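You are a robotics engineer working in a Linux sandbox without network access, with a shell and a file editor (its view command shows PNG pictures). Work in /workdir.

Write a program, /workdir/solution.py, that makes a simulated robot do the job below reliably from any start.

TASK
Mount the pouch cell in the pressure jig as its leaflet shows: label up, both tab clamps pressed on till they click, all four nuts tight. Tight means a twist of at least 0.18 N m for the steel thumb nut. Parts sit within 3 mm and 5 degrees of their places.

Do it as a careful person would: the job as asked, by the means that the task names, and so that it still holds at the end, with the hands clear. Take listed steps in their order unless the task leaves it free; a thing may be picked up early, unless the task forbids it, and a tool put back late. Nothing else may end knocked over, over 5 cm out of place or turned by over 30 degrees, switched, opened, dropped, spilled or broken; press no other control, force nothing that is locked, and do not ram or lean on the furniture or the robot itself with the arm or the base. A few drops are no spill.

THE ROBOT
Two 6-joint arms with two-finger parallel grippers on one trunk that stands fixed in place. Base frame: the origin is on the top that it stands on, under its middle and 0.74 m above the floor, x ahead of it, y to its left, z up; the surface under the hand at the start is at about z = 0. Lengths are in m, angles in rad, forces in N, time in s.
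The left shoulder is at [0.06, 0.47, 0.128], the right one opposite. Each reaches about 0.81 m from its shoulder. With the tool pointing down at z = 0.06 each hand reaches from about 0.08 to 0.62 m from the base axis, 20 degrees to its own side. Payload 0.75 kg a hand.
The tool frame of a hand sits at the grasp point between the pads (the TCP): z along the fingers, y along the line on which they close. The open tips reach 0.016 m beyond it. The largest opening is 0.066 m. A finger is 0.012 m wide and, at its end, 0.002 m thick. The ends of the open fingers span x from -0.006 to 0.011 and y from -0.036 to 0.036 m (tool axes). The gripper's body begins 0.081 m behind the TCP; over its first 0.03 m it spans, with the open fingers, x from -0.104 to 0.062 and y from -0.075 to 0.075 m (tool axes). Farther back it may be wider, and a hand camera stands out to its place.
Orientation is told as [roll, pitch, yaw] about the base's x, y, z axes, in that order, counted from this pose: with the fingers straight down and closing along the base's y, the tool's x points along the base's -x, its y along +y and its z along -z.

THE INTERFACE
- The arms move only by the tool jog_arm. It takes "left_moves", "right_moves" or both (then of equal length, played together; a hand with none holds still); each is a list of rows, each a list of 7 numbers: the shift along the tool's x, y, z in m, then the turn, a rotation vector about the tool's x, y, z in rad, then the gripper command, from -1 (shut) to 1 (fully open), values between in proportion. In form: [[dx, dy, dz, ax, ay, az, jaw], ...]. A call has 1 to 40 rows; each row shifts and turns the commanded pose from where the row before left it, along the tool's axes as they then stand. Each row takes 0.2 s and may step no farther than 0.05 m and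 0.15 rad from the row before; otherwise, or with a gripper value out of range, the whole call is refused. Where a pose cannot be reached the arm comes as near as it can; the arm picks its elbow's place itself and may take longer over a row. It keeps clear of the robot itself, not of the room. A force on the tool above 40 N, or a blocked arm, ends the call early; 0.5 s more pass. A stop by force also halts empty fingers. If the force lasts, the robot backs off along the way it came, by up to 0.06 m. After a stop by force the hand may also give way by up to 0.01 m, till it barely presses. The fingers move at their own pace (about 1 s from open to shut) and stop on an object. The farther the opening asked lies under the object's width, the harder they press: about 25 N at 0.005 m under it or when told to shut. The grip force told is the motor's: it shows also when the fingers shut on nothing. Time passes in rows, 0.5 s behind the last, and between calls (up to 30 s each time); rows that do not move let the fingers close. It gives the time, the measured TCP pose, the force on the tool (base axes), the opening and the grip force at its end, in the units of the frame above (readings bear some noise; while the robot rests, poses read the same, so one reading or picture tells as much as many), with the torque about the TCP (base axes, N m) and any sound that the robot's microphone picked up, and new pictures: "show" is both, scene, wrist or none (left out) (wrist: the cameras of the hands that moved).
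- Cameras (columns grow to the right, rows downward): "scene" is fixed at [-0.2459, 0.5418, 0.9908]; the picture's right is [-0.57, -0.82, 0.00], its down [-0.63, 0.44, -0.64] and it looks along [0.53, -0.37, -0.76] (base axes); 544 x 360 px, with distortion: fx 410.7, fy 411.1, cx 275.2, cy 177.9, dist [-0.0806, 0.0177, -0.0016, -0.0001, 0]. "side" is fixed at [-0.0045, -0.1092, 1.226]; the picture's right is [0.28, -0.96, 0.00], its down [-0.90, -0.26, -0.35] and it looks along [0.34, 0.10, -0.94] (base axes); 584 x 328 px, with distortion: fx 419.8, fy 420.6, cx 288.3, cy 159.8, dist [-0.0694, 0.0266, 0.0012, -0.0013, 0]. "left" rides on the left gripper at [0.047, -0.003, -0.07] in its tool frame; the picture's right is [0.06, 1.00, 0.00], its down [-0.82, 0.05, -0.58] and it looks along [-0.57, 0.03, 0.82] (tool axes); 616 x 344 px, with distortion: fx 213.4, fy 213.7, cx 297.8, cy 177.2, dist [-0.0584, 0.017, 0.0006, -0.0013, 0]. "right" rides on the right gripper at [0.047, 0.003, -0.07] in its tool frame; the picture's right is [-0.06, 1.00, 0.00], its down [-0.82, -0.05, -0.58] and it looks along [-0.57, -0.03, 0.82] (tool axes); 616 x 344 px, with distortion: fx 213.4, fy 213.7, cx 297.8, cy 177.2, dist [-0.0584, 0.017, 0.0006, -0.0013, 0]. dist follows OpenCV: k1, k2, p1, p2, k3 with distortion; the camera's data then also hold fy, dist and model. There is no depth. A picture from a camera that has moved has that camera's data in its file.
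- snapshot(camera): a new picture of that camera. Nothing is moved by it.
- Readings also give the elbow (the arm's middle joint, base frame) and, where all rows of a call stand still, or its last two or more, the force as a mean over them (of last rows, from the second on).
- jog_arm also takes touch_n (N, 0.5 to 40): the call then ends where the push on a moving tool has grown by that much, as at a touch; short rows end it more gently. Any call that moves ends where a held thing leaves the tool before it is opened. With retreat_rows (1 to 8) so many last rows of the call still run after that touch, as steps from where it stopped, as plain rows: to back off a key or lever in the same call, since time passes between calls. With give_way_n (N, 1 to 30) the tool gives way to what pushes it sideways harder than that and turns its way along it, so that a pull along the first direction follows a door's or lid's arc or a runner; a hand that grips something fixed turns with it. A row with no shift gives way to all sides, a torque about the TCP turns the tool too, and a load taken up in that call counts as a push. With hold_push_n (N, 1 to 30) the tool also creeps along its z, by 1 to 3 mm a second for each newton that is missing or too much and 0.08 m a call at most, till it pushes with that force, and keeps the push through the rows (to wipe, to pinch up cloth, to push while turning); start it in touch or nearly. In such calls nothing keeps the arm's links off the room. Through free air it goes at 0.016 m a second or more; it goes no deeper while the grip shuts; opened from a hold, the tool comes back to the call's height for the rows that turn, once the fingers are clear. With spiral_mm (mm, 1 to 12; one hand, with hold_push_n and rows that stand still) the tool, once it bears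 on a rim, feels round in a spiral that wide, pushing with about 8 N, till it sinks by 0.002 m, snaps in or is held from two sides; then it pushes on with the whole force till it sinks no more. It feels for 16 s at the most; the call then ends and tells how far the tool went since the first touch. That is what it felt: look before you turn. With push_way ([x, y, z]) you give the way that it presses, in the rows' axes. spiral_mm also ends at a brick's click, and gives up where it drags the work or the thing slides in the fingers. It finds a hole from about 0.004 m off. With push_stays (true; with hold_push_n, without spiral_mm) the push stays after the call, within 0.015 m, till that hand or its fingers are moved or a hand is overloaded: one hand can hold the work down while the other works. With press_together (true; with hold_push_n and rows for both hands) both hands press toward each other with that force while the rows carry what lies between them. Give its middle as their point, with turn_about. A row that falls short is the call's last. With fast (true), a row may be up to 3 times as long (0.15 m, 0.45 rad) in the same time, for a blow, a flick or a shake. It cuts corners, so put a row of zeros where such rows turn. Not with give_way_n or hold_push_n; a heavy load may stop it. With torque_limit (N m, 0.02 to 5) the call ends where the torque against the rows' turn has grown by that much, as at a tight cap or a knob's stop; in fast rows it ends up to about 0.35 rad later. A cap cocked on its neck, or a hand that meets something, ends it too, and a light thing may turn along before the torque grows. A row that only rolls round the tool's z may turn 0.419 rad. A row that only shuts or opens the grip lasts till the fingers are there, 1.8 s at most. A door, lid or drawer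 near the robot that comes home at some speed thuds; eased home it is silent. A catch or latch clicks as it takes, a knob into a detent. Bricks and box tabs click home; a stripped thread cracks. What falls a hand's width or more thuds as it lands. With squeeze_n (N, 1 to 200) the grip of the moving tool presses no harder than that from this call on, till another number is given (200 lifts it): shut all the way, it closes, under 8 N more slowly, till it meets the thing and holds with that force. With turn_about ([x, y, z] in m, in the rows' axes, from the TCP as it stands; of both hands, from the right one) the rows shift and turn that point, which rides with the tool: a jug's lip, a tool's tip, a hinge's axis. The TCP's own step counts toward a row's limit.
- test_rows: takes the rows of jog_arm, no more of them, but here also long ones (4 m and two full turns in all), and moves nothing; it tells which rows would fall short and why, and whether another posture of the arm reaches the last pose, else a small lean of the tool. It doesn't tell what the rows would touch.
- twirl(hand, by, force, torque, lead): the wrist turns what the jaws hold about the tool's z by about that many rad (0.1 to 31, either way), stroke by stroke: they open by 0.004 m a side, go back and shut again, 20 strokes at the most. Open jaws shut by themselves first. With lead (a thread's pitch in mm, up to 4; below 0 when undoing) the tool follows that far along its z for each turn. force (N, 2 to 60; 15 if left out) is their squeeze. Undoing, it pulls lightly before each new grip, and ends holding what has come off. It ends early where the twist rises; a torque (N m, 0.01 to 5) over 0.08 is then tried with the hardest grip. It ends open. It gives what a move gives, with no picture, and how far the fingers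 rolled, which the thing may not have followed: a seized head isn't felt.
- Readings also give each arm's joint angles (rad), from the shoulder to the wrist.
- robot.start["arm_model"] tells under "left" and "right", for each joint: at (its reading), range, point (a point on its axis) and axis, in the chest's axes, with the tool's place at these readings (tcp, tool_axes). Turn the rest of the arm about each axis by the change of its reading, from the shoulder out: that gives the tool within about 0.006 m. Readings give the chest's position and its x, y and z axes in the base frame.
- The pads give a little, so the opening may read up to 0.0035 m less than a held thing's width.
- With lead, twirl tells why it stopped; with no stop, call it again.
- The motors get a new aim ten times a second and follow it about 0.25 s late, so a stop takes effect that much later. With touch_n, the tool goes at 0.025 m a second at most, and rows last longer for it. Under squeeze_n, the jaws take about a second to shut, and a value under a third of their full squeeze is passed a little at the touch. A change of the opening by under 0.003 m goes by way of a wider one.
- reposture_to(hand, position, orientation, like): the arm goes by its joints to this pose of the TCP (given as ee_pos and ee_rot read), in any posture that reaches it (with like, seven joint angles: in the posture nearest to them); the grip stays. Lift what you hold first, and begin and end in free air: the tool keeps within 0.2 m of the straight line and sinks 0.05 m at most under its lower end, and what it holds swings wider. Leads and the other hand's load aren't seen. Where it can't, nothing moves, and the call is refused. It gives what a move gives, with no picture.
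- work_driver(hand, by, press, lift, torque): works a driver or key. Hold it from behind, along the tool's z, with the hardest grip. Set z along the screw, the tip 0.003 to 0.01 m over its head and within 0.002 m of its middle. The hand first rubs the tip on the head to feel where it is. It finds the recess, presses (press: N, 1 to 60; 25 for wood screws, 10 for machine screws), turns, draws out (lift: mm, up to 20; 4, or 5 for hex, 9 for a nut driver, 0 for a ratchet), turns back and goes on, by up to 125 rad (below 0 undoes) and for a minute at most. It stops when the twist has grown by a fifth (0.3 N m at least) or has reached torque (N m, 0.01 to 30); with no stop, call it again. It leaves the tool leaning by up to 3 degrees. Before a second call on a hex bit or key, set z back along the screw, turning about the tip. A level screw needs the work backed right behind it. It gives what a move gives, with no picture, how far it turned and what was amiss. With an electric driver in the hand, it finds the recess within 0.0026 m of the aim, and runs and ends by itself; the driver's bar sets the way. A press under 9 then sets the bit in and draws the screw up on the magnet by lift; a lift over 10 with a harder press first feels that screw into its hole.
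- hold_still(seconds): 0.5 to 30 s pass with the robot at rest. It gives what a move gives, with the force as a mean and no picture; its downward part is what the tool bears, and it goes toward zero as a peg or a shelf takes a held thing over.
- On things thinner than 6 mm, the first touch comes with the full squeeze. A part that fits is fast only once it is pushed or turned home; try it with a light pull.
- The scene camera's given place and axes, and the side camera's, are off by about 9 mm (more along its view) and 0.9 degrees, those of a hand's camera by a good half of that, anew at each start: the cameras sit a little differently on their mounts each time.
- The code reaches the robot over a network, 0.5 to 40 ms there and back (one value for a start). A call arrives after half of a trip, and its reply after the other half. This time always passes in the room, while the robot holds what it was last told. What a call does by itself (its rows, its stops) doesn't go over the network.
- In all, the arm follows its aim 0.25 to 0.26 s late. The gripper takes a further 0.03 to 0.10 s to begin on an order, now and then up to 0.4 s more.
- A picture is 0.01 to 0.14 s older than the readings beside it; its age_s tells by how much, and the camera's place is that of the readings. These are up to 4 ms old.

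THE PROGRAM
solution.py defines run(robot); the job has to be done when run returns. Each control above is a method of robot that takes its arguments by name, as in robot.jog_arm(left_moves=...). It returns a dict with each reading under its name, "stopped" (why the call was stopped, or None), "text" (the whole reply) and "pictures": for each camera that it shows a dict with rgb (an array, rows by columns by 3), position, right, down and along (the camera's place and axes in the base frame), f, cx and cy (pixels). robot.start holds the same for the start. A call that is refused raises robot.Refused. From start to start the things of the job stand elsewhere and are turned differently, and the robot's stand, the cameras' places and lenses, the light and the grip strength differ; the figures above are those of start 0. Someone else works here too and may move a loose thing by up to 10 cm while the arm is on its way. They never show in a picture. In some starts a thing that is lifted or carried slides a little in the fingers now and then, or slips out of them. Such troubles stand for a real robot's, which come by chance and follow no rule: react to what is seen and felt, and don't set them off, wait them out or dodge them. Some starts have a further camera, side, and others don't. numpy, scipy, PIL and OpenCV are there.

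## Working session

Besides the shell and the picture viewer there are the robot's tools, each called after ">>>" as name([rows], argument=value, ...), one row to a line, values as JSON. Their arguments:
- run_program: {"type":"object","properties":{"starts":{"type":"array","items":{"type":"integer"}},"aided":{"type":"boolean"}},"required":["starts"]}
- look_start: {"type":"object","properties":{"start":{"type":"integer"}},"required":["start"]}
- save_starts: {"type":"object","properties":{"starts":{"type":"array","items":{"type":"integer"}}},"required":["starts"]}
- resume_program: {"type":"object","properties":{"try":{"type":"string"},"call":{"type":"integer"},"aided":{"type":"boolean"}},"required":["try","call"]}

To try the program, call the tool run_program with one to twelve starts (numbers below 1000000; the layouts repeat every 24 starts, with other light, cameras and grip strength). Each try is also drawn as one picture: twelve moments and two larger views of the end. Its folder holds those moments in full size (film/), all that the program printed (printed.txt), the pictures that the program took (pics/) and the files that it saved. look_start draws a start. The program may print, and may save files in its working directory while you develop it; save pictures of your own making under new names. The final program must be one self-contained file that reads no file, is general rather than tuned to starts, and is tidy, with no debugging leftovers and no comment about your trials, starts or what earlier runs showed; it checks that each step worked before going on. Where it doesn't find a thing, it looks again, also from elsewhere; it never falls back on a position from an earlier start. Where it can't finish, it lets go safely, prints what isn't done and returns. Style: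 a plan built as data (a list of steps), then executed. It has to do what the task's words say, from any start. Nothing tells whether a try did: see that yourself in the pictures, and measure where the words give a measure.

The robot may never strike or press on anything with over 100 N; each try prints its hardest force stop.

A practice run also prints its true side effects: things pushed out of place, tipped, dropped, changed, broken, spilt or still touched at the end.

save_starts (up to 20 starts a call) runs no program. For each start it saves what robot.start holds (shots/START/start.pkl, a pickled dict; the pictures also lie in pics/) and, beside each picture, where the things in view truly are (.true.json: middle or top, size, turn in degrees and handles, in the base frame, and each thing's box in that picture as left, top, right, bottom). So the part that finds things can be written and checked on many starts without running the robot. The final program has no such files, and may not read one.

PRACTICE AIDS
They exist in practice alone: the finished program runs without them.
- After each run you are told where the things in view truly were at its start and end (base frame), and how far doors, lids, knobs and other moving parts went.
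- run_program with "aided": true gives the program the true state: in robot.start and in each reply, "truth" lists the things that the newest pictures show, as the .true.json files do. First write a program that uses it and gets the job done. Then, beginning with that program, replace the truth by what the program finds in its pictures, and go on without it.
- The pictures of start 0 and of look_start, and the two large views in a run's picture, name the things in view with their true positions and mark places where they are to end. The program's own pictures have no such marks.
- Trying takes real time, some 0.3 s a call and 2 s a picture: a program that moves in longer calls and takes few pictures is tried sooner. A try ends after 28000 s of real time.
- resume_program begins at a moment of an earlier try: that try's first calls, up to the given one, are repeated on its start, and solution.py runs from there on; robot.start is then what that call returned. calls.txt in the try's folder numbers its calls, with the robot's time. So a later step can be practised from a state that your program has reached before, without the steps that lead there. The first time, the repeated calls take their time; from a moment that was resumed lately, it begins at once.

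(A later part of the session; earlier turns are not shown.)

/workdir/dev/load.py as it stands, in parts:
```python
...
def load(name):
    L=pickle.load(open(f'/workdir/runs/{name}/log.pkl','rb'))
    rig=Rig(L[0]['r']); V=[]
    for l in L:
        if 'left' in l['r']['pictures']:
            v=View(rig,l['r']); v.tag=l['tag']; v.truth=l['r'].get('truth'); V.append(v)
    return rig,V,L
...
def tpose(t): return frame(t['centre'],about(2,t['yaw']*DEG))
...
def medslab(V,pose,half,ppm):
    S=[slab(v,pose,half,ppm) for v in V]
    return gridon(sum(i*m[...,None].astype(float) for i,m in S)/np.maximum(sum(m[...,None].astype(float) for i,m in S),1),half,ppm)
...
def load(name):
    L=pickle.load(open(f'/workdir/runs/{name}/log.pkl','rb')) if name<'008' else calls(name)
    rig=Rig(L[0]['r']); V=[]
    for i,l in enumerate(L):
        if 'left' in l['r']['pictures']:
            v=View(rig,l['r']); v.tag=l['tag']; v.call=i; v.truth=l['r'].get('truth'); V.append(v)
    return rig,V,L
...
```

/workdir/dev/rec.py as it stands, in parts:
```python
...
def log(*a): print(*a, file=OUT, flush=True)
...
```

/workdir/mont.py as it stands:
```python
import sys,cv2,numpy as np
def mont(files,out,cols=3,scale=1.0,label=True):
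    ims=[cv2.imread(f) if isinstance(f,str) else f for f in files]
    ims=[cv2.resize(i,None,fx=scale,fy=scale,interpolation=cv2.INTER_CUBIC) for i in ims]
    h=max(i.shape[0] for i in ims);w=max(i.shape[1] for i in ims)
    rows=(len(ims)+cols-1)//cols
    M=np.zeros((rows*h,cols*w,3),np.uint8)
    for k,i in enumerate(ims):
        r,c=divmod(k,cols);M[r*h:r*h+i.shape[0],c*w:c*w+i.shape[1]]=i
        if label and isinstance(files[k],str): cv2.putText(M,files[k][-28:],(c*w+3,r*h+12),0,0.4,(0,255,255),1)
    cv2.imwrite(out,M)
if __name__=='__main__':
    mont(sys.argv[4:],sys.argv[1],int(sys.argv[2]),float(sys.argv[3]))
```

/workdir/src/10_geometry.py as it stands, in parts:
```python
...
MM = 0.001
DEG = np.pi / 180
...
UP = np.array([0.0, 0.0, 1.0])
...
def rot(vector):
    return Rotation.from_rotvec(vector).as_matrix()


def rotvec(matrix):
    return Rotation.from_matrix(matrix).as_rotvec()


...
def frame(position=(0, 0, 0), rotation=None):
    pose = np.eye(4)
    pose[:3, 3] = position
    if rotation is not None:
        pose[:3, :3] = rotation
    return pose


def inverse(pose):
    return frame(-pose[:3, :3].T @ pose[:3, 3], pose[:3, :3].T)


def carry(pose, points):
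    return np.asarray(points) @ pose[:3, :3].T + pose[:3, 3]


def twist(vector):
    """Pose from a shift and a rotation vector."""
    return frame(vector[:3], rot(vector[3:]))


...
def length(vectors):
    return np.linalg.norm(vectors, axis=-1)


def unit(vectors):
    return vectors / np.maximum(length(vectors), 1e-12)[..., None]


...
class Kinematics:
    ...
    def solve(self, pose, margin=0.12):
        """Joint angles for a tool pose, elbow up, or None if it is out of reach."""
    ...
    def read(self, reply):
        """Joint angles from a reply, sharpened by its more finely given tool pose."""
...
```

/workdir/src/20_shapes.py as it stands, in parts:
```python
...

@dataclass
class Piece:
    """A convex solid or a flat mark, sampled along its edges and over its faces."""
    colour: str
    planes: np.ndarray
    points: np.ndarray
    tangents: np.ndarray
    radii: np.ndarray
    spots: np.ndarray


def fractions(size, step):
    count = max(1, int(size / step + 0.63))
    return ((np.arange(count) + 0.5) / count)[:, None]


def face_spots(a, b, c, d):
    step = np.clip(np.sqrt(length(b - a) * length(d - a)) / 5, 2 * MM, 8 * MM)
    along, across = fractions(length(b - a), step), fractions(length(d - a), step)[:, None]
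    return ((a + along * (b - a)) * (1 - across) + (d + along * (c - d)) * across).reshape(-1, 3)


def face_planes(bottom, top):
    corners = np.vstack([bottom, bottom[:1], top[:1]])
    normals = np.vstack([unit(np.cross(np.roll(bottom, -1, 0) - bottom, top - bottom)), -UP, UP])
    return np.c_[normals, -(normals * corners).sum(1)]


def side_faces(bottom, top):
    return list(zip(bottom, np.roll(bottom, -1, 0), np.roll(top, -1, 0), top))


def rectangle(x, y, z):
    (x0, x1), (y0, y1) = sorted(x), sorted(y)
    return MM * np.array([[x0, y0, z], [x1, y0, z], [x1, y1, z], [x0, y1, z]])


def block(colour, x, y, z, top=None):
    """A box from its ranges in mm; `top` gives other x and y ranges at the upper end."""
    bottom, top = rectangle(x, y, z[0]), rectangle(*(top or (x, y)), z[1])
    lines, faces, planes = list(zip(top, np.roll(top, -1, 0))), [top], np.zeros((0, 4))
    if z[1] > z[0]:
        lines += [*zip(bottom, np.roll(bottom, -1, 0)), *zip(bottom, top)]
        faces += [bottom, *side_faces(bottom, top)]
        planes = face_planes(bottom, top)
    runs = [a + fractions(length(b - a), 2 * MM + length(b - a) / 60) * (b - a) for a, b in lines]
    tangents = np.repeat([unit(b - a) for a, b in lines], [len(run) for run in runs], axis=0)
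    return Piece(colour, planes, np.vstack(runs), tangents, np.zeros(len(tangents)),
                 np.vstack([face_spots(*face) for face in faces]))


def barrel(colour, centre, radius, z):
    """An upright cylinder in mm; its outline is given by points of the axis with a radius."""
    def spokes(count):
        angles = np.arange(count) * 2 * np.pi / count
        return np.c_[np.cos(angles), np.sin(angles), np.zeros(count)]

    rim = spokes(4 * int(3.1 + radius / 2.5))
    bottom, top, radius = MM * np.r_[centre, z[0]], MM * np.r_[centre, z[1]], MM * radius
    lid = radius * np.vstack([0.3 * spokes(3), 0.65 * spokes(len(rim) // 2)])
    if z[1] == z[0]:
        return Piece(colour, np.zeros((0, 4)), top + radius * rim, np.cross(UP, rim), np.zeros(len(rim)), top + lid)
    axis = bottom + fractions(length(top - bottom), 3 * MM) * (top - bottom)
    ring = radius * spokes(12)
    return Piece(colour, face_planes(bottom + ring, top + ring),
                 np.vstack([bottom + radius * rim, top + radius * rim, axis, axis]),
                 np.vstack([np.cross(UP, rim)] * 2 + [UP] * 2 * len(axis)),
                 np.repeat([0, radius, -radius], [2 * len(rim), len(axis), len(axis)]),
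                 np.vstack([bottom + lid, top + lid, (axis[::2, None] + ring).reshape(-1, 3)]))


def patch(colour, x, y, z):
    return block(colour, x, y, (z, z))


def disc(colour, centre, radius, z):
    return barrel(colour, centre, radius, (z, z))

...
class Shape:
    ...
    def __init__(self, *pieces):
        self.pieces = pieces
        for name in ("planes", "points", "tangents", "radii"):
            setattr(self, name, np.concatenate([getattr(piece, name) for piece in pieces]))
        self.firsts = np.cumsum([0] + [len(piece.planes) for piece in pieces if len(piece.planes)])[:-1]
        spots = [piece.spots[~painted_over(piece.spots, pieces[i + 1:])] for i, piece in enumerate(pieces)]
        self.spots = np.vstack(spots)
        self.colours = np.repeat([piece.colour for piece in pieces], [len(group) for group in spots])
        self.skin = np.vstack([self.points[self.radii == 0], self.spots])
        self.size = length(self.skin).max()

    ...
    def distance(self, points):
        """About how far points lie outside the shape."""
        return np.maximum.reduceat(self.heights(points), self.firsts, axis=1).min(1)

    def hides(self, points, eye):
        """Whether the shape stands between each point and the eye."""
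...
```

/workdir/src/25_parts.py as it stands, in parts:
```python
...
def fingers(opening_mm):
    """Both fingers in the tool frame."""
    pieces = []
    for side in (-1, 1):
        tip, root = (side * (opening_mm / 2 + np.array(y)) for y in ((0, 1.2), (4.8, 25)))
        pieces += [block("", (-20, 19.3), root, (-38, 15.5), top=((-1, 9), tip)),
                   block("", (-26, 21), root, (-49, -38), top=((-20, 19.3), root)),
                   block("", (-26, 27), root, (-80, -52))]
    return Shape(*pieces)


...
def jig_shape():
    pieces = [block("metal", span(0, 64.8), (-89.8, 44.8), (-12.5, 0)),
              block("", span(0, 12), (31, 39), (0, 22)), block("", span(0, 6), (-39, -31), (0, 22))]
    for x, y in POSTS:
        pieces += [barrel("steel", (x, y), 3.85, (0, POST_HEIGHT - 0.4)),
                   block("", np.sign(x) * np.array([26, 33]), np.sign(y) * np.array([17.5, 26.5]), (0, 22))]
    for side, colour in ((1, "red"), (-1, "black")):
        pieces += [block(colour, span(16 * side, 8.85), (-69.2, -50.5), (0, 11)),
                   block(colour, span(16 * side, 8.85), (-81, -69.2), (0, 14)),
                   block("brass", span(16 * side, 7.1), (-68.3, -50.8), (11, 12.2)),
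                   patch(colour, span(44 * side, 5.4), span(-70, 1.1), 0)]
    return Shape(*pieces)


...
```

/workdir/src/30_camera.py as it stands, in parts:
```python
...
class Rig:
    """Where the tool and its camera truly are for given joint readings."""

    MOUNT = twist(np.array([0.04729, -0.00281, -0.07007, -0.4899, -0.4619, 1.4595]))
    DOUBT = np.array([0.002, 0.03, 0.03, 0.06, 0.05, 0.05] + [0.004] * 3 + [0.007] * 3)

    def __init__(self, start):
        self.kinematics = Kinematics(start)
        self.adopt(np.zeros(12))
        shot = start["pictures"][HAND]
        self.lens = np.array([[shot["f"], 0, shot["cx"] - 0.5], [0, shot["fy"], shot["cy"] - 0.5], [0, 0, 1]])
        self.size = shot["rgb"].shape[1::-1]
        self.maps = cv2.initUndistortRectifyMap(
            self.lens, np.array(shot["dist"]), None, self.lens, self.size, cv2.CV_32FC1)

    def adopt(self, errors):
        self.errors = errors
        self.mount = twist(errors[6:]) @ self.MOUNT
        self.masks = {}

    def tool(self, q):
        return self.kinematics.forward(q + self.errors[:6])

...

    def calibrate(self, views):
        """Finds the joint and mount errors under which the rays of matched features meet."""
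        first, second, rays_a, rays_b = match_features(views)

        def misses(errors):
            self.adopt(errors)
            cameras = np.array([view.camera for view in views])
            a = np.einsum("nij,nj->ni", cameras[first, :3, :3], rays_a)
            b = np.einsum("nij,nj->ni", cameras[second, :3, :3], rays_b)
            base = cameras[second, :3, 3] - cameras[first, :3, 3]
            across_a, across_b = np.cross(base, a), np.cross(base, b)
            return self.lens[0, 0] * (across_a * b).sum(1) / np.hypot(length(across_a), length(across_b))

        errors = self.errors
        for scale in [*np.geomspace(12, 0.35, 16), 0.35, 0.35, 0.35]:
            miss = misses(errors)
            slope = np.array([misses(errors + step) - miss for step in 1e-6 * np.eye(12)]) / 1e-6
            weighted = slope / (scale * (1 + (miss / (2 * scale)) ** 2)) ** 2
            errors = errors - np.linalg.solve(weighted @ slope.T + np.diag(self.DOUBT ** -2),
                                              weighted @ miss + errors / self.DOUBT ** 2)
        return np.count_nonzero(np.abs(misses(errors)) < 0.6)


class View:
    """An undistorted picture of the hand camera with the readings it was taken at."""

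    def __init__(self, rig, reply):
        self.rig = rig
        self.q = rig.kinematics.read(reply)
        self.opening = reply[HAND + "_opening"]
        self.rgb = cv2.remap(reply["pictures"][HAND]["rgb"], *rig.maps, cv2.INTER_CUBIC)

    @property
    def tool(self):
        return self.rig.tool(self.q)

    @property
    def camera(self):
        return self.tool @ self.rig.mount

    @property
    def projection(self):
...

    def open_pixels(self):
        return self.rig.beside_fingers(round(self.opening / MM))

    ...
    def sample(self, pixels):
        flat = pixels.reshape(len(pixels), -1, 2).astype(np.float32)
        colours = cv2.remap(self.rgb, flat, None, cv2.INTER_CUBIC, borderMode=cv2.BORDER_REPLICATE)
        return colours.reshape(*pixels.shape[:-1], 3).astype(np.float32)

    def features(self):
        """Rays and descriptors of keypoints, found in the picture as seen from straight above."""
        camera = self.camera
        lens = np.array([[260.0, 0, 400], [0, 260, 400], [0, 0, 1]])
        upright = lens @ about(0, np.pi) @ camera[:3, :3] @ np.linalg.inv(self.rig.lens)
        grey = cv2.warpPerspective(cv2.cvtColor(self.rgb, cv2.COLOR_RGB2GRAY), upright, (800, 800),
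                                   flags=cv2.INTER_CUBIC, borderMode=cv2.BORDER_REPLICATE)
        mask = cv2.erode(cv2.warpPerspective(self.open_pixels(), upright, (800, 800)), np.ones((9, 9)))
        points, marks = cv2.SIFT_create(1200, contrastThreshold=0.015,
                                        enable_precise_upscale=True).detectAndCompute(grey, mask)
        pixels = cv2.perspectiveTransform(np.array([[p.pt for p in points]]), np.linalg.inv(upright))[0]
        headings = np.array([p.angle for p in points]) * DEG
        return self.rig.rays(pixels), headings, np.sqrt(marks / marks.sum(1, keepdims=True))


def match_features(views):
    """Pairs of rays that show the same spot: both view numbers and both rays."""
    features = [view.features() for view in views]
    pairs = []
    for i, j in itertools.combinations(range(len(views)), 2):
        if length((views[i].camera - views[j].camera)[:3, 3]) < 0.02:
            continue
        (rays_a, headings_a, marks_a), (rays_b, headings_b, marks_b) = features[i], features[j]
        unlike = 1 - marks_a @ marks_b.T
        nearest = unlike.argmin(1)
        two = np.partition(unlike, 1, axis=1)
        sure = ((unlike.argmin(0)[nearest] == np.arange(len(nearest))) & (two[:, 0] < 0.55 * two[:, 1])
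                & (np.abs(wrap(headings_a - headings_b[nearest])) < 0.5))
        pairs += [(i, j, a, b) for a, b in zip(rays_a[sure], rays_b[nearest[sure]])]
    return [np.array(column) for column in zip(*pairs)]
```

```bash
cd /workdir && python - <<'EOF'
s=open('src/20_shapes.py').read()
s=s.replace('''    colour: str
    planes: np.ndarray
    points: np.ndarray
    tangents: np.ndarray
    radii: np.ndarray
    spots: np.ndarray
''','''    colour: str
    planes: np.ndarray      # bounding planes; none for a flat mark
    points: np.ndarray      # points on the edges
    tangents: np.ndarray    # the edge's direction at each point
    flanks: np.ndarray      # the normals of the two faces that meet there
    radii: np.ndarray       # not zero for a point of a cylinder's axis that stands for its side
    spots: np.ndarray       # points on the faces
''')
a=s.index('def block(');b=s.index('def patch(')
s=s[:a]+'''def block(colour, x, y, z, top=None):
    """A box from its ranges in mm; `top` gives other x and y ranges at the upper end."""
    bottom, top = rectangle(x, y, z[0]), rectangle(*(top or (x, y)), z[1])
    lines, flanks, faces, planes = list(zip(top, np.roll(top, -1, 0))), [(UP, -UP)] * 4, [top], np.zeros((0, 4))
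    if z[1] > z[0]:
        planes = face_planes(bottom, top)
        sides = planes[:4, :3]
        lines += [*zip(bottom, np.roll(bottom, -1, 0)), *zip(bottom, top)]
        flanks = [*zip(sides, [UP] * 4), *zip(sides, [-UP] * 4), *zip(sides, np.roll(sides, 1, 0))]
        faces += [bottom, *zip(bottom, np.roll(bottom, -1, 0), np.roll(top, -1, 0), top)]
    runs = [a + fractions(length(b - a), 2 * MM + length(b - a) / 60) * (b - a) for a, b in lines]
    counts = [len(run) for run in runs]
    return Piece(colour, planes, np.vstack(runs), np.repeat([unit(b - a) for a, b in lines], counts, axis=0),
                 np.repeat(flanks, counts, axis=0), np.zeros(sum(counts)),
                 np.vstack([face_spots(*face) for face in faces]))


def spokes(count):
    angles = np.arange(count) * 2 * np.pi / count
    return np.c_[np.cos(angles), np.sin(angles), np.zeros(count)]


def barrel(colour, centre, radius, z):
    """An upright cylinder from its middle, radius and range of height in mm."""
    rim = spokes(4 * int(3.1 + radius / 2.5))
    bottom, top, radius = MM * np.r_[centre, z[0]], MM * np.r_[centre, z[1]], MM * radius
    lid = radius * np.vstack([0.3 * spokes(3), 0.7 * spokes(len(rim) // 2)])
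    if z[1] == z[0]:
        return Piece(colour, np.zeros((0, 4)), top + radius * rim, np.cross(UP, rim),
                     np.array([(UP, -UP)] * len(rim)), np.zeros(len(rim)), top + 0.7 * lid)
    axis = bottom + fractions(length(top - bottom), 3 * MM) * (top - bottom)
    ring = radius * spokes(12)
    return Piece(colour, face_planes(bottom + ring, top + ring),
                 np.vstack([bottom + radius * rim, top + radius * rim, axis, axis]),
                 np.vstack([np.cross(UP, rim)] * 2 + [UP] * 2 * len(axis)),
                 np.array([(side, end) for end in (-UP, UP) for side in rim] + [(UP, -UP)] * 2 * len(axis)),
                 np.repeat([0, radius, -radius], [2 * len(rim), len(axis), len(axis)]),
                 np.vstack([bottom + lid, top + lid, (axis[::2, None] + ring).reshape(-1, 3)]))


'''+s[b:]
a=s.index('def side_faces');b=s.index('def rectangle')
s=s[:a]+s[b:]
s=s.replace('''("planes", "points", "tangents", "radii"):
            setattr(self, name, np.concatenate([getattr(piece, name) for piece in pieces]))
''','''("planes", "points", "tangents", "flanks", "radii"):
            setattr(self, name, np.concatenate([getattr(piece, name) for piece in pieces]))
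        counts = [len(piece.points) for piece in pieces]
        self.middles = np.repeat([piece.points.mean(0) for piece in pieces], counts, axis=0)
        self.paints = np.repeat(np.float32([COLOURS[piece.colour] for piece in pieces]), counts, axis=0)
''')
s=s.replace('''@dataclass
class Piece''','''# Ranges of hue (degrees), saturation and brightness in a picture balanced on the blue mat.
ANY = (-999, 999)
MAT_RGB = np.array([73, 100, 131])
COLOURS = {
    "red": ((-25, 8.5), (0.38, 9), (35, 999)),
    "orange": ((8.5, 19), (0.48, 9), (50, 999)),
    "copper": ((13, 31), (0.25, 9), (80, 999)),
    "amber": ((30, 44), (0.35, 9), (90, 999)),
    "brass": ((22, 62), (0.25, 9), (20, 999)),
    "yellow": ((41, 53), (0.5, 9), (50, 999)),
    "mat": ((205, 216.5), (0.3, 0.55), (60, 999)),
    "blue": ((217, 240), (0.36, 9), (15, 999)),
    "black": (ANY, ANY, (-99, 68)),
    "hole": (ANY, ANY, (-99, 72)),
    "steel": (ANY, (-9, 0.32), (40, 999)),
    "metal": (ANY, (-9, 0.22), (62, 999)),
    "white": (ANY, (-9, 0.3), (135, 999)),
}


def likeness(hsv, ranges):
    """How well colours fall into a colour's ranges, from 0 to 1."""
    ranges = np.float32(ranges)
    inside = np.minimum(hsv - ranges[..., 0], ranges[..., 1] - hsv) / np.float32([5, 0.14, 40])
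    return np.clip(0.5 + np.minimum(np.minimum(inside[..., 0], inside[..., 1]), inside[..., 2]), 0, 1)


@dataclass
class Piece''')
open('src/20_shapes.py','w').write(s)
s=open('src/25_parts.py').read()
s=s.replace('block("", (-2','block("black", (-2').replace('block("", ','block("metal", ')
open('src/25_parts.py','w').write(s)

s=open('src/30_camera.py').read()
a=s.index('    def calibrate(');b=s.index('class View')
s=s[:a]+'''    def balance(self, views):
        """Sets the colour gains so that the mat shows in its own colour."""
        colours = np.vstack([view.rgb[view.open_pixels() > 0][::7] for view in views]).astype(float)
        red, green, blue = colours.T
        self.gains = np.float32(MAT_RGB / np.median(colours[(blue > 1.25 * red) & (green > 1.15 * red)], axis=0))

    def hsv(self, rgb):
        hsv = cv2.cvtColor(np.float32(rgb * self.gains), cv2.COLOR_RGB2HSV)
        hsv[..., 0] -= 360 * (hsv[..., 0] > 300)
        return hsv


'''+s[b:]
s=s.replace('''    DOUBT = np.array([0.002, 0.03, 0.03, 0.06, 0.05, 0.05] + [0.004] * 3 + [0.007] * 3)
''','').replace('''        self.adopt(np.zeros(12))
''','''        self.gains = np.ones(3, np.float32)
        self.adopt(np.zeros(12))
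''')
a=s.index('    @property\n    def tool');b=s.index('    def open_pixels')
s=s[:a].rstrip()+'''
        self.place()

    def place(self):
        self.tool = self.rig.tool(self.q)
        self.camera = self.tool @ self.rig.mount
        self.eye = self.camera[:3, 3]
        self.projection = self.rig.lens @ inverse(self.camera)[:3]

'''+s[b:]
s=s.replace('''        camera = self.camera
        lens = np''','''        lens = np''').replace('@ camera[:3, :3] @ np.linalg','@ self.camera[:3, :3] @ np.linalg').replace('length((views[i].camera - views[j].camera)[:3, 3])','length(views[i].eye - views[j].eye)')
open('src/30_camera.py','w').write(s)
EOF
cat > src/40_fit.py <<'EOF'


# ---------------------------------------------------------------- fitting shapes to pictures

@dataclass
class Edges:
    """What was met on search lines across a shape's visible edge points."""
    points: np.ndarray
    pixels: np.ndarray
    across: np.ndarray      # each line's direction in the picture
    slopes: np.ndarray      # pixels along the line per shift and turn of the shape
    offsets: np.ndarray     # where on the line the picture has edges
    support: np.ndarray     # how clear each of them is, with the right colour inside
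    pull: np.ndarray        # the same, but less where that colour goes on outside


def in_sight(view, points, blockers):
    """Pixels of points, and which of them none of the (shape, pose) blockers hides."""
    pixels, seen = view.pixels(points)
    ahead = unit(points - view.eye)
    for shape, pose in blockers:
        away = pose[:3, 3] - view.eye
        near = seen & (away @ away - (ahead @ away) ** 2 < shape.size ** 2)
        if near.any():
            back = inverse(pose)
            seen[near] = ~shape.hides(carry(back, points[near]), carry(back, view.eye))
    return pixels, seen


def find_edges(view, shape, pose, blockers, reach):
    """Searches `reach` pixels either way across each visible edge point."""
    eye = carry(inverse(pose), view.eye)
    outline = shape.outline(eye)
    points = carry(pose, outline)
    pixels, seen = in_sight(view, points, [(shape, pose), *blockers])
    normals = np.cross(unit(outline - eye), shape.tangents)
    seen &= length(normals) > 0.2
    if not seen.any():
        return None
    outward = np.where((normals * (outline - shape.middles)).sum(1, keepdims=True) < 0, -1, 1)
    contour = (np.einsum("nij,nj->ni", shape.flanks, eye - outline).prod(1) < 0)[seen, None]
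    points, pixels, normals = points[seen], pixels[seen], (outward * normals)[seen] @ pose[:3, :3].T
    across = normals @ view.camera[:3, :2]
    gain = view.rig.lens[0, 0] / ((points - view.eye) @ view.camera[:3, 2] * length(across))
    slopes = gain[:, None] * np.c_[normals, np.cross(points - pose[:3, 3], normals)]

    across = unit(across)
    steps = np.arange(-2 * reach - 3, 2 * reach + 4) / 2
    lanes = (across[:, ::-1] * [-1, 1])[:, None] * np.array([-1.0, 0, 1])[:, None]
    strips = view.sample((pixels[:, None] + lanes)[:, :, None] + across[:, None, None] * steps[:, None])
    profile = strips.mean(1)
    change = ((profile[:, 3:-1] - profile[:, 1:-3]) ** 2 - (strips[:, 2] - strips[:, 0])[:, 2:-2] ** 2).mean(2)
    strength = np.sqrt(np.maximum(change, 0))
    before, peak, after = strength[:, :-2], strength[:, 1:-1], strength[:, 2:]
    offsets = steps[3:-3] + np.clip(0.25 * (after - before) / np.maximum(2 * peak - before - after, 1e-6), -1, 1)
    contrast = (peak / (2.5 + 0.04 * profile[:, 3:-3].mean(2))) ** 2 * (peak > before) * (peak >= after)
    painted = likeness(view.rig.hsv(profile), shape.paints[seen, None])
    support = contrast / (1 + contrast) * (0.25 + 0.75 * np.where(
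        contour, painted[:, :-6], np.maximum(painted[:, :-6], painted[:, 6:])))
    return Edges(points, pixels, across, slopes, offsets, support, support * (1 - 0.65 * painted[:, 6:]))


def edges_in(views, shape, pose, blockers, reach):
    return [edges for view in views if (edges := find_edges(view, shape, pose, blockers, reach))]


def doubt_of(sideways_mm, up_mm, tilt_deg, turn_deg):
    """Covariance of a pose, as shift and turn in base axes."""
    return np.diag(np.r_[MM * np.array([sideways_mm, sideways_mm, up_mm]),
                         DEG * np.array([tilt_deg, tilt_deg, turn_deg])] ** 2)


def fit(shape, pose, views, blockers, doubt, reaches=(6, 3, 2)):
    """The pose near the given one at which the shape's edges lie on those of the pictures."""
    guess, firmness = pose, np.linalg.inv(doubt)
    for reach in reaches:
        found = edges_in(views, shape, pose, blockers, reach)
        if not found:
            break
        slopes, offsets, pull = (np.vstack([getattr(edges, name) for edges in found])
                                 for name in ("slopes", "offsets", "pull"))
        strayed = np.r_[(pose - guess)[:3, 3], rotvec(pose[:3, :3] @ guess[:3, :3].T)]
        change = np.zeros(6)
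        for width in np.geomspace(reach / 2, max(0.5, reach / 6), 8):
            shares = pull * np.exp(-0.5 * ((offsets - (slopes @ change)[:, None]) / width) ** 2)
            total = shares.sum(1) + 1e-9
            weighted = slopes.T * total / (total + 0.3) / (2 * width) ** 2
            change = np.linalg.solve(weighted @ slopes + firmness,
                                     weighted @ ((shares * offsets).sum(1) / total) - firmness @ strayed)
        pose = frame(pose[:3, 3] + change[:3], rot(change[3:]) @ pose[:3, :3])
    return pose


def agreement(shape, pose, views, blockers):
    """How well the pictures show the shape's edges and colours at a pose, from 0 to 1."""
    found = edges_in(views, shape, pose, blockers, 2)
    met = np.concatenate([np.zeros(5)] + [(edges.support * np.exp(-0.5 * (edges.offsets / 0.8) ** 2)).max(1)
                                          for edges in found])
    colours, shown = [], []
    for view in views:
        pixels, seen = in_sight(view, carry(pose, shape.spots), [(shape, pose), *blockers])
        if seen.any():
            colours.append(shape.colours[seen])
            shown.append(view.rig.hsv(view.sample(pixels[seen])[None])[0])
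    if not colours:
        return 0.0
    colours, shown = np.concatenate(colours), np.concatenate(shown)
    names, counts = np.unique(colours, return_counts=True)
    right = [likeness(shown[colours == name], COLOURS[name]).mean() for name in names]
    return met.mean() * np.exp(np.average(np.log(0.1 + 0.9 * np.array(right)), weights=np.sqrt(counts)))


def calibrate(rig, views, matches, anchor=None):
    """Finds the joint and mount errors under which the rays of matched features meet.

    An anchor, a (shape, pose) of known size, fixes the scale better. Gives the number of features that agree.
    """
    first, second, rays_a, rays_b = matches
    marks = []
    for view in views if anchor else []:
        if edges := find_edges(view, *anchor, [], 2):
            best = np.argmax(edges.pull / (1 + edges.offsets ** 2), axis=1)[:, None]
            clear = np.take_along_axis(edges.support, best, 1)[:, 0] > 0.5
            pixels = edges.pixels + edges.across * np.take_along_axis(edges.offsets, best, 1)
            marks.append((view, edges.points[clear], pixels[clear], edges.across[clear]))

    def misses(errors):
        rig.adopt(errors[:12])
        for each in views:
            each.place()
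        cameras = np.array([each.camera for each in views])
        a = np.einsum("nij,nj->ni", cameras[first, :3, :3], rays_a)
        b = np.einsum("nij,nj->ni", cameras[second, :3, :3], rays_b)
        base = cameras[second, :3, 3] - cameras[first, :3, 3]
        across_a, across_b = np.cross(base, a), np.cross(base, b)
        gaps = [rig.lens[0, 0] * (across_a * b).sum(1) / np.hypot(length(across_a), length(across_b))]
        for each, points, seen_at, across in marks:
            image = carry(each.projection @ twist(errors[12:]), points)
            gaps.append(0.4 * ((image[:, :2] / image[:, 2:] - seen_at) * across).sum(1))
        return np.concatenate(gaps)

    doubt = np.array([0.002, 0.03, 0.03, 0.06, 0.05, 0.05] + [0.004] * 3 + [0.007] * 3 + [0.1] * 6)
    errors = np.r_[rig.errors, np.zeros(6)]
    for scale in [*np.geomspace(12, 0.35, 0 if anchor else 16), *[0.35] * 5]:
        miss = misses(errors)
        slope = np.array([misses(errors + step) - miss for step in 1e-6 * np.eye(18)]) / 1e-6
        weighted = slope / (scale * (1 + (miss / (2 * scale)) ** 2)) ** 2
        errors = errors - np.linalg.solve(weighted @ slope.T + np.diag(doubt ** -2),
                                          weighted @ miss + errors / doubt ** 2)
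    return np.count_nonzero(np.abs(misses(errors)[:len(first)]) < 0.6)
EOF
python - <<'EOF'
s=open('dev/load.py').read()
s+='''
def loadc(name,which=1):
    rig,V,L=load(name);f=f'/workdir/v/cal_{name}.pkl';S=[v for v in V if v.tag=='survey'];rig.balance(S)
    if not os.path.exists(f):
        calibrate(rig,S,match_features(S));pickle.dump((rig.errors,rig.errors),open(f,'wb'))
    rig.adopt(pickle.load(open(f,'rb'))[which]);[v.place() for v in V]; return rig,V,L
'''
open('dev/load.py','w').write(s)
EOF
cat > dev/t9.py <<'EOF'
from load import *
G=pickle.load(open('v/G.pkl','rb'));sh=jig_shape()
for n in ['006_start9','008_start33','007_start2','007_start6','008_start39','006_start16','007_start16']:
    rig,V,L=loadc(n,0);J=[v for v in V if v.tag=='survey'];g,P=G[n];e0=rig.errors
    t=[t for t in L[0]['r']['truth'] if t['name']=='jig base'][0];T=tpose(t);T[2,3]-=0.0335;T=T@frame((0,.0225,0))
    m=match_features(J);k=rig.kinematics
    for i in range(3):
        P=fit(sh,P,J,[],doubt_of(5,5,3,3));print(n,'r %.1f z %.1f'%((k.distance(P[:3,3])-k.distance(T[:3,3]))*1000,(P-T)[2,3]*1000),P[:2,2]*1000,'%.3f'%agreement(sh,P,J,[]),(rig.errors)*1000)
        if i<2: calibrate(rig,J,m,(sh,P))
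rig,V,L=loadc('006_start9');J=[v for v in V if v.opening>.06];g=G['006_start9'][0]
def near(p): return sorted([v for v in J if v.pixels(carry(g,np.array([p])))[1][0]],key=lambda v:length(v.eye-p))[:5]
mont([medslab(near([x,y,z]),g@frame((x,y,z)),(40,40),6) for x,y in[(.48,.45),(.24,.06)] for z in(.006,.012,.016,.02)],'v/a.png',4,1)
EOF
OMP_NUM_THREADS=1 python dev/t9.py
```

```text
006_start9 r 0.1 z 2.1 [-5.8  5. ] 0.502 [ -0.   -4.3  -1.4 -72.9  -9.9  32.3  -2.7  -1.3   5.6   3.4  -5.6  -0.6]
006_start9 r 0.5 z 2.9 [-9.4  7.4] 0.511 [  0.   -8.9  -0.5 -73.2 -10.8  32.6  -2.6  -1.1   5.9   4.1  -5.2  -0.6]
006_start9 r 0.5 z 3.0 [-9.6  7.7] 0.511 [  0.   -9.4  -0.4 -73.2 -10.8  32.5  -2.6  -1.1   5.9   4.1  -5.1  -0.6]
008_start33 r -0.2 z 2.8 [-7.8  5.6] 0.517 [ -0.   -6.6  -5.5 -73.8  -4.7  33.7  -6.9   2.7   5.3   2.2   7.7  -0.7]
008_start33 r 0.1 z 2.8 [-8.9  7.2] 0.524 [ -0.   -9.1  -3.6 -73.2  -7.3  33.7  -6.9   2.6   5.3   1.9   8.9  -0.7]
008_start33 r 0.2 z 2.8 [-9.1  7.4] 0.524 [ -0.   -9.3  -3.4 -73.1  -7.6  33.7  -6.9   2.6   5.3   1.8   8.9  -0.7]
007_start2 r 3.7 z 1.8 [-10.2  -1.1] 0.458 [  0.   -9.8  -2.5  16.1 -11.5  -5.    0.9   0.5   0.7  -3.4  -5.4   0.1]
007_start2 r 3.8 z 1.6 [-11.4   0.7] 0.463 [ -0.  -12.1   0.1  16.3 -14.4  -5.8   0.9   0.6   0.7  -3.1  -4.4   0.1]
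007_start2 r 3.8 z 1.5 [-11.3   0.8] 0.463 [ -0.  -12.    0.2  16.4 -14.6  -5.9   0.9   0.6   0.7  -3.   -4.3   0.1]
007_start6 r -2.7 z -3.6 [14.2 -1.4] 0.428 [  0.   10.1   7.1 -25.3  -6.8  -7.1  -2.8  -1.    6.1  -0.3  -2.7   0.1]
007_start6 r -2.3 z -3.3 [11.2  1.1] 0.439 [  0.    5.3   9.6 -25.3  -9.5  -6.   -3.1  -1.5   6.3  -2.   -0.8   0.1]
007_start6 r -2.3 z -3.1 [10.8  1.4] 0.439 [  0.    4.8   9.8 -25.3  -9.6  -5.8  -3.1  -1.6   6.3  -2.2  -0.7   0.1]
008_start39 r 4.8 z -1.1 [-3.5 -2.1] 0.414 [ -0.   -2.3  -2.3  29.8 -17.4 -37.8  -0.2   1.3   7.4  -2.4   0.3   0.7]
008_start39 r 5.0 z -1.1 [-3.8 -1. ] 0.417 [  0.   -2.4  -2.1  30.  -18.4 -37.6  -0.1   1.2   7.2  -2.7   0.8   0.7]
008_start39 r 5.0 z -1.1 [-3.9 -0.7] 0.418 [  0.   -2.6  -1.9  30.  -18.6 -37.6  -0.    1.2   7.2  -2.7   0.8   0.7]
006_start16 r -1.7 z -0.1 [1.4 2.4] 0.406 [ -0.    3.7  -4.1 -55.4   4.8  39.7  -2.9  -5.7   3.8  -2.7   2.2  -0.8]
006_start16 r -1.6 z 1.3 [-3.9  4.9] 0.417 [  0.   -3.9  -1.3 -56.5   3.5  41.2  -2.9  -5.7   4.   -3.1   2.4  -0.8]
006_start16 r -1.5 z 1.0 [-3.9  5. ] 0.417 [ -0.   -3.7  -1.1 -56.5   3.   41.2  -2.9  -5.7   4.2  -3.1   2.5  -0.8]
007_start16 r -1.9 z 1.9 [-3.8  5.1] 0.408 [ -0.   -3.8  -0.8 -57.    4.2  40.8  -2.9  -5.7   3.4  -1.9   1.9  -0.8]
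007_start16 r -1.6 z 1.6 [-5.5  6.8] 0.409 [  0.   -4.6   0.1 -56.8   2.3  40.9  -2.8  -5.9   3.6  -2.5   1.7  -0.8]
007_start16 r -1.6 z 1.6 [-5.7  6.9] 0.409 [  0.   -4.7   0.1 -56.9   2.2  40.9  -2.8  -5.9   3.6  -2.6   1.7  -0.8]
```

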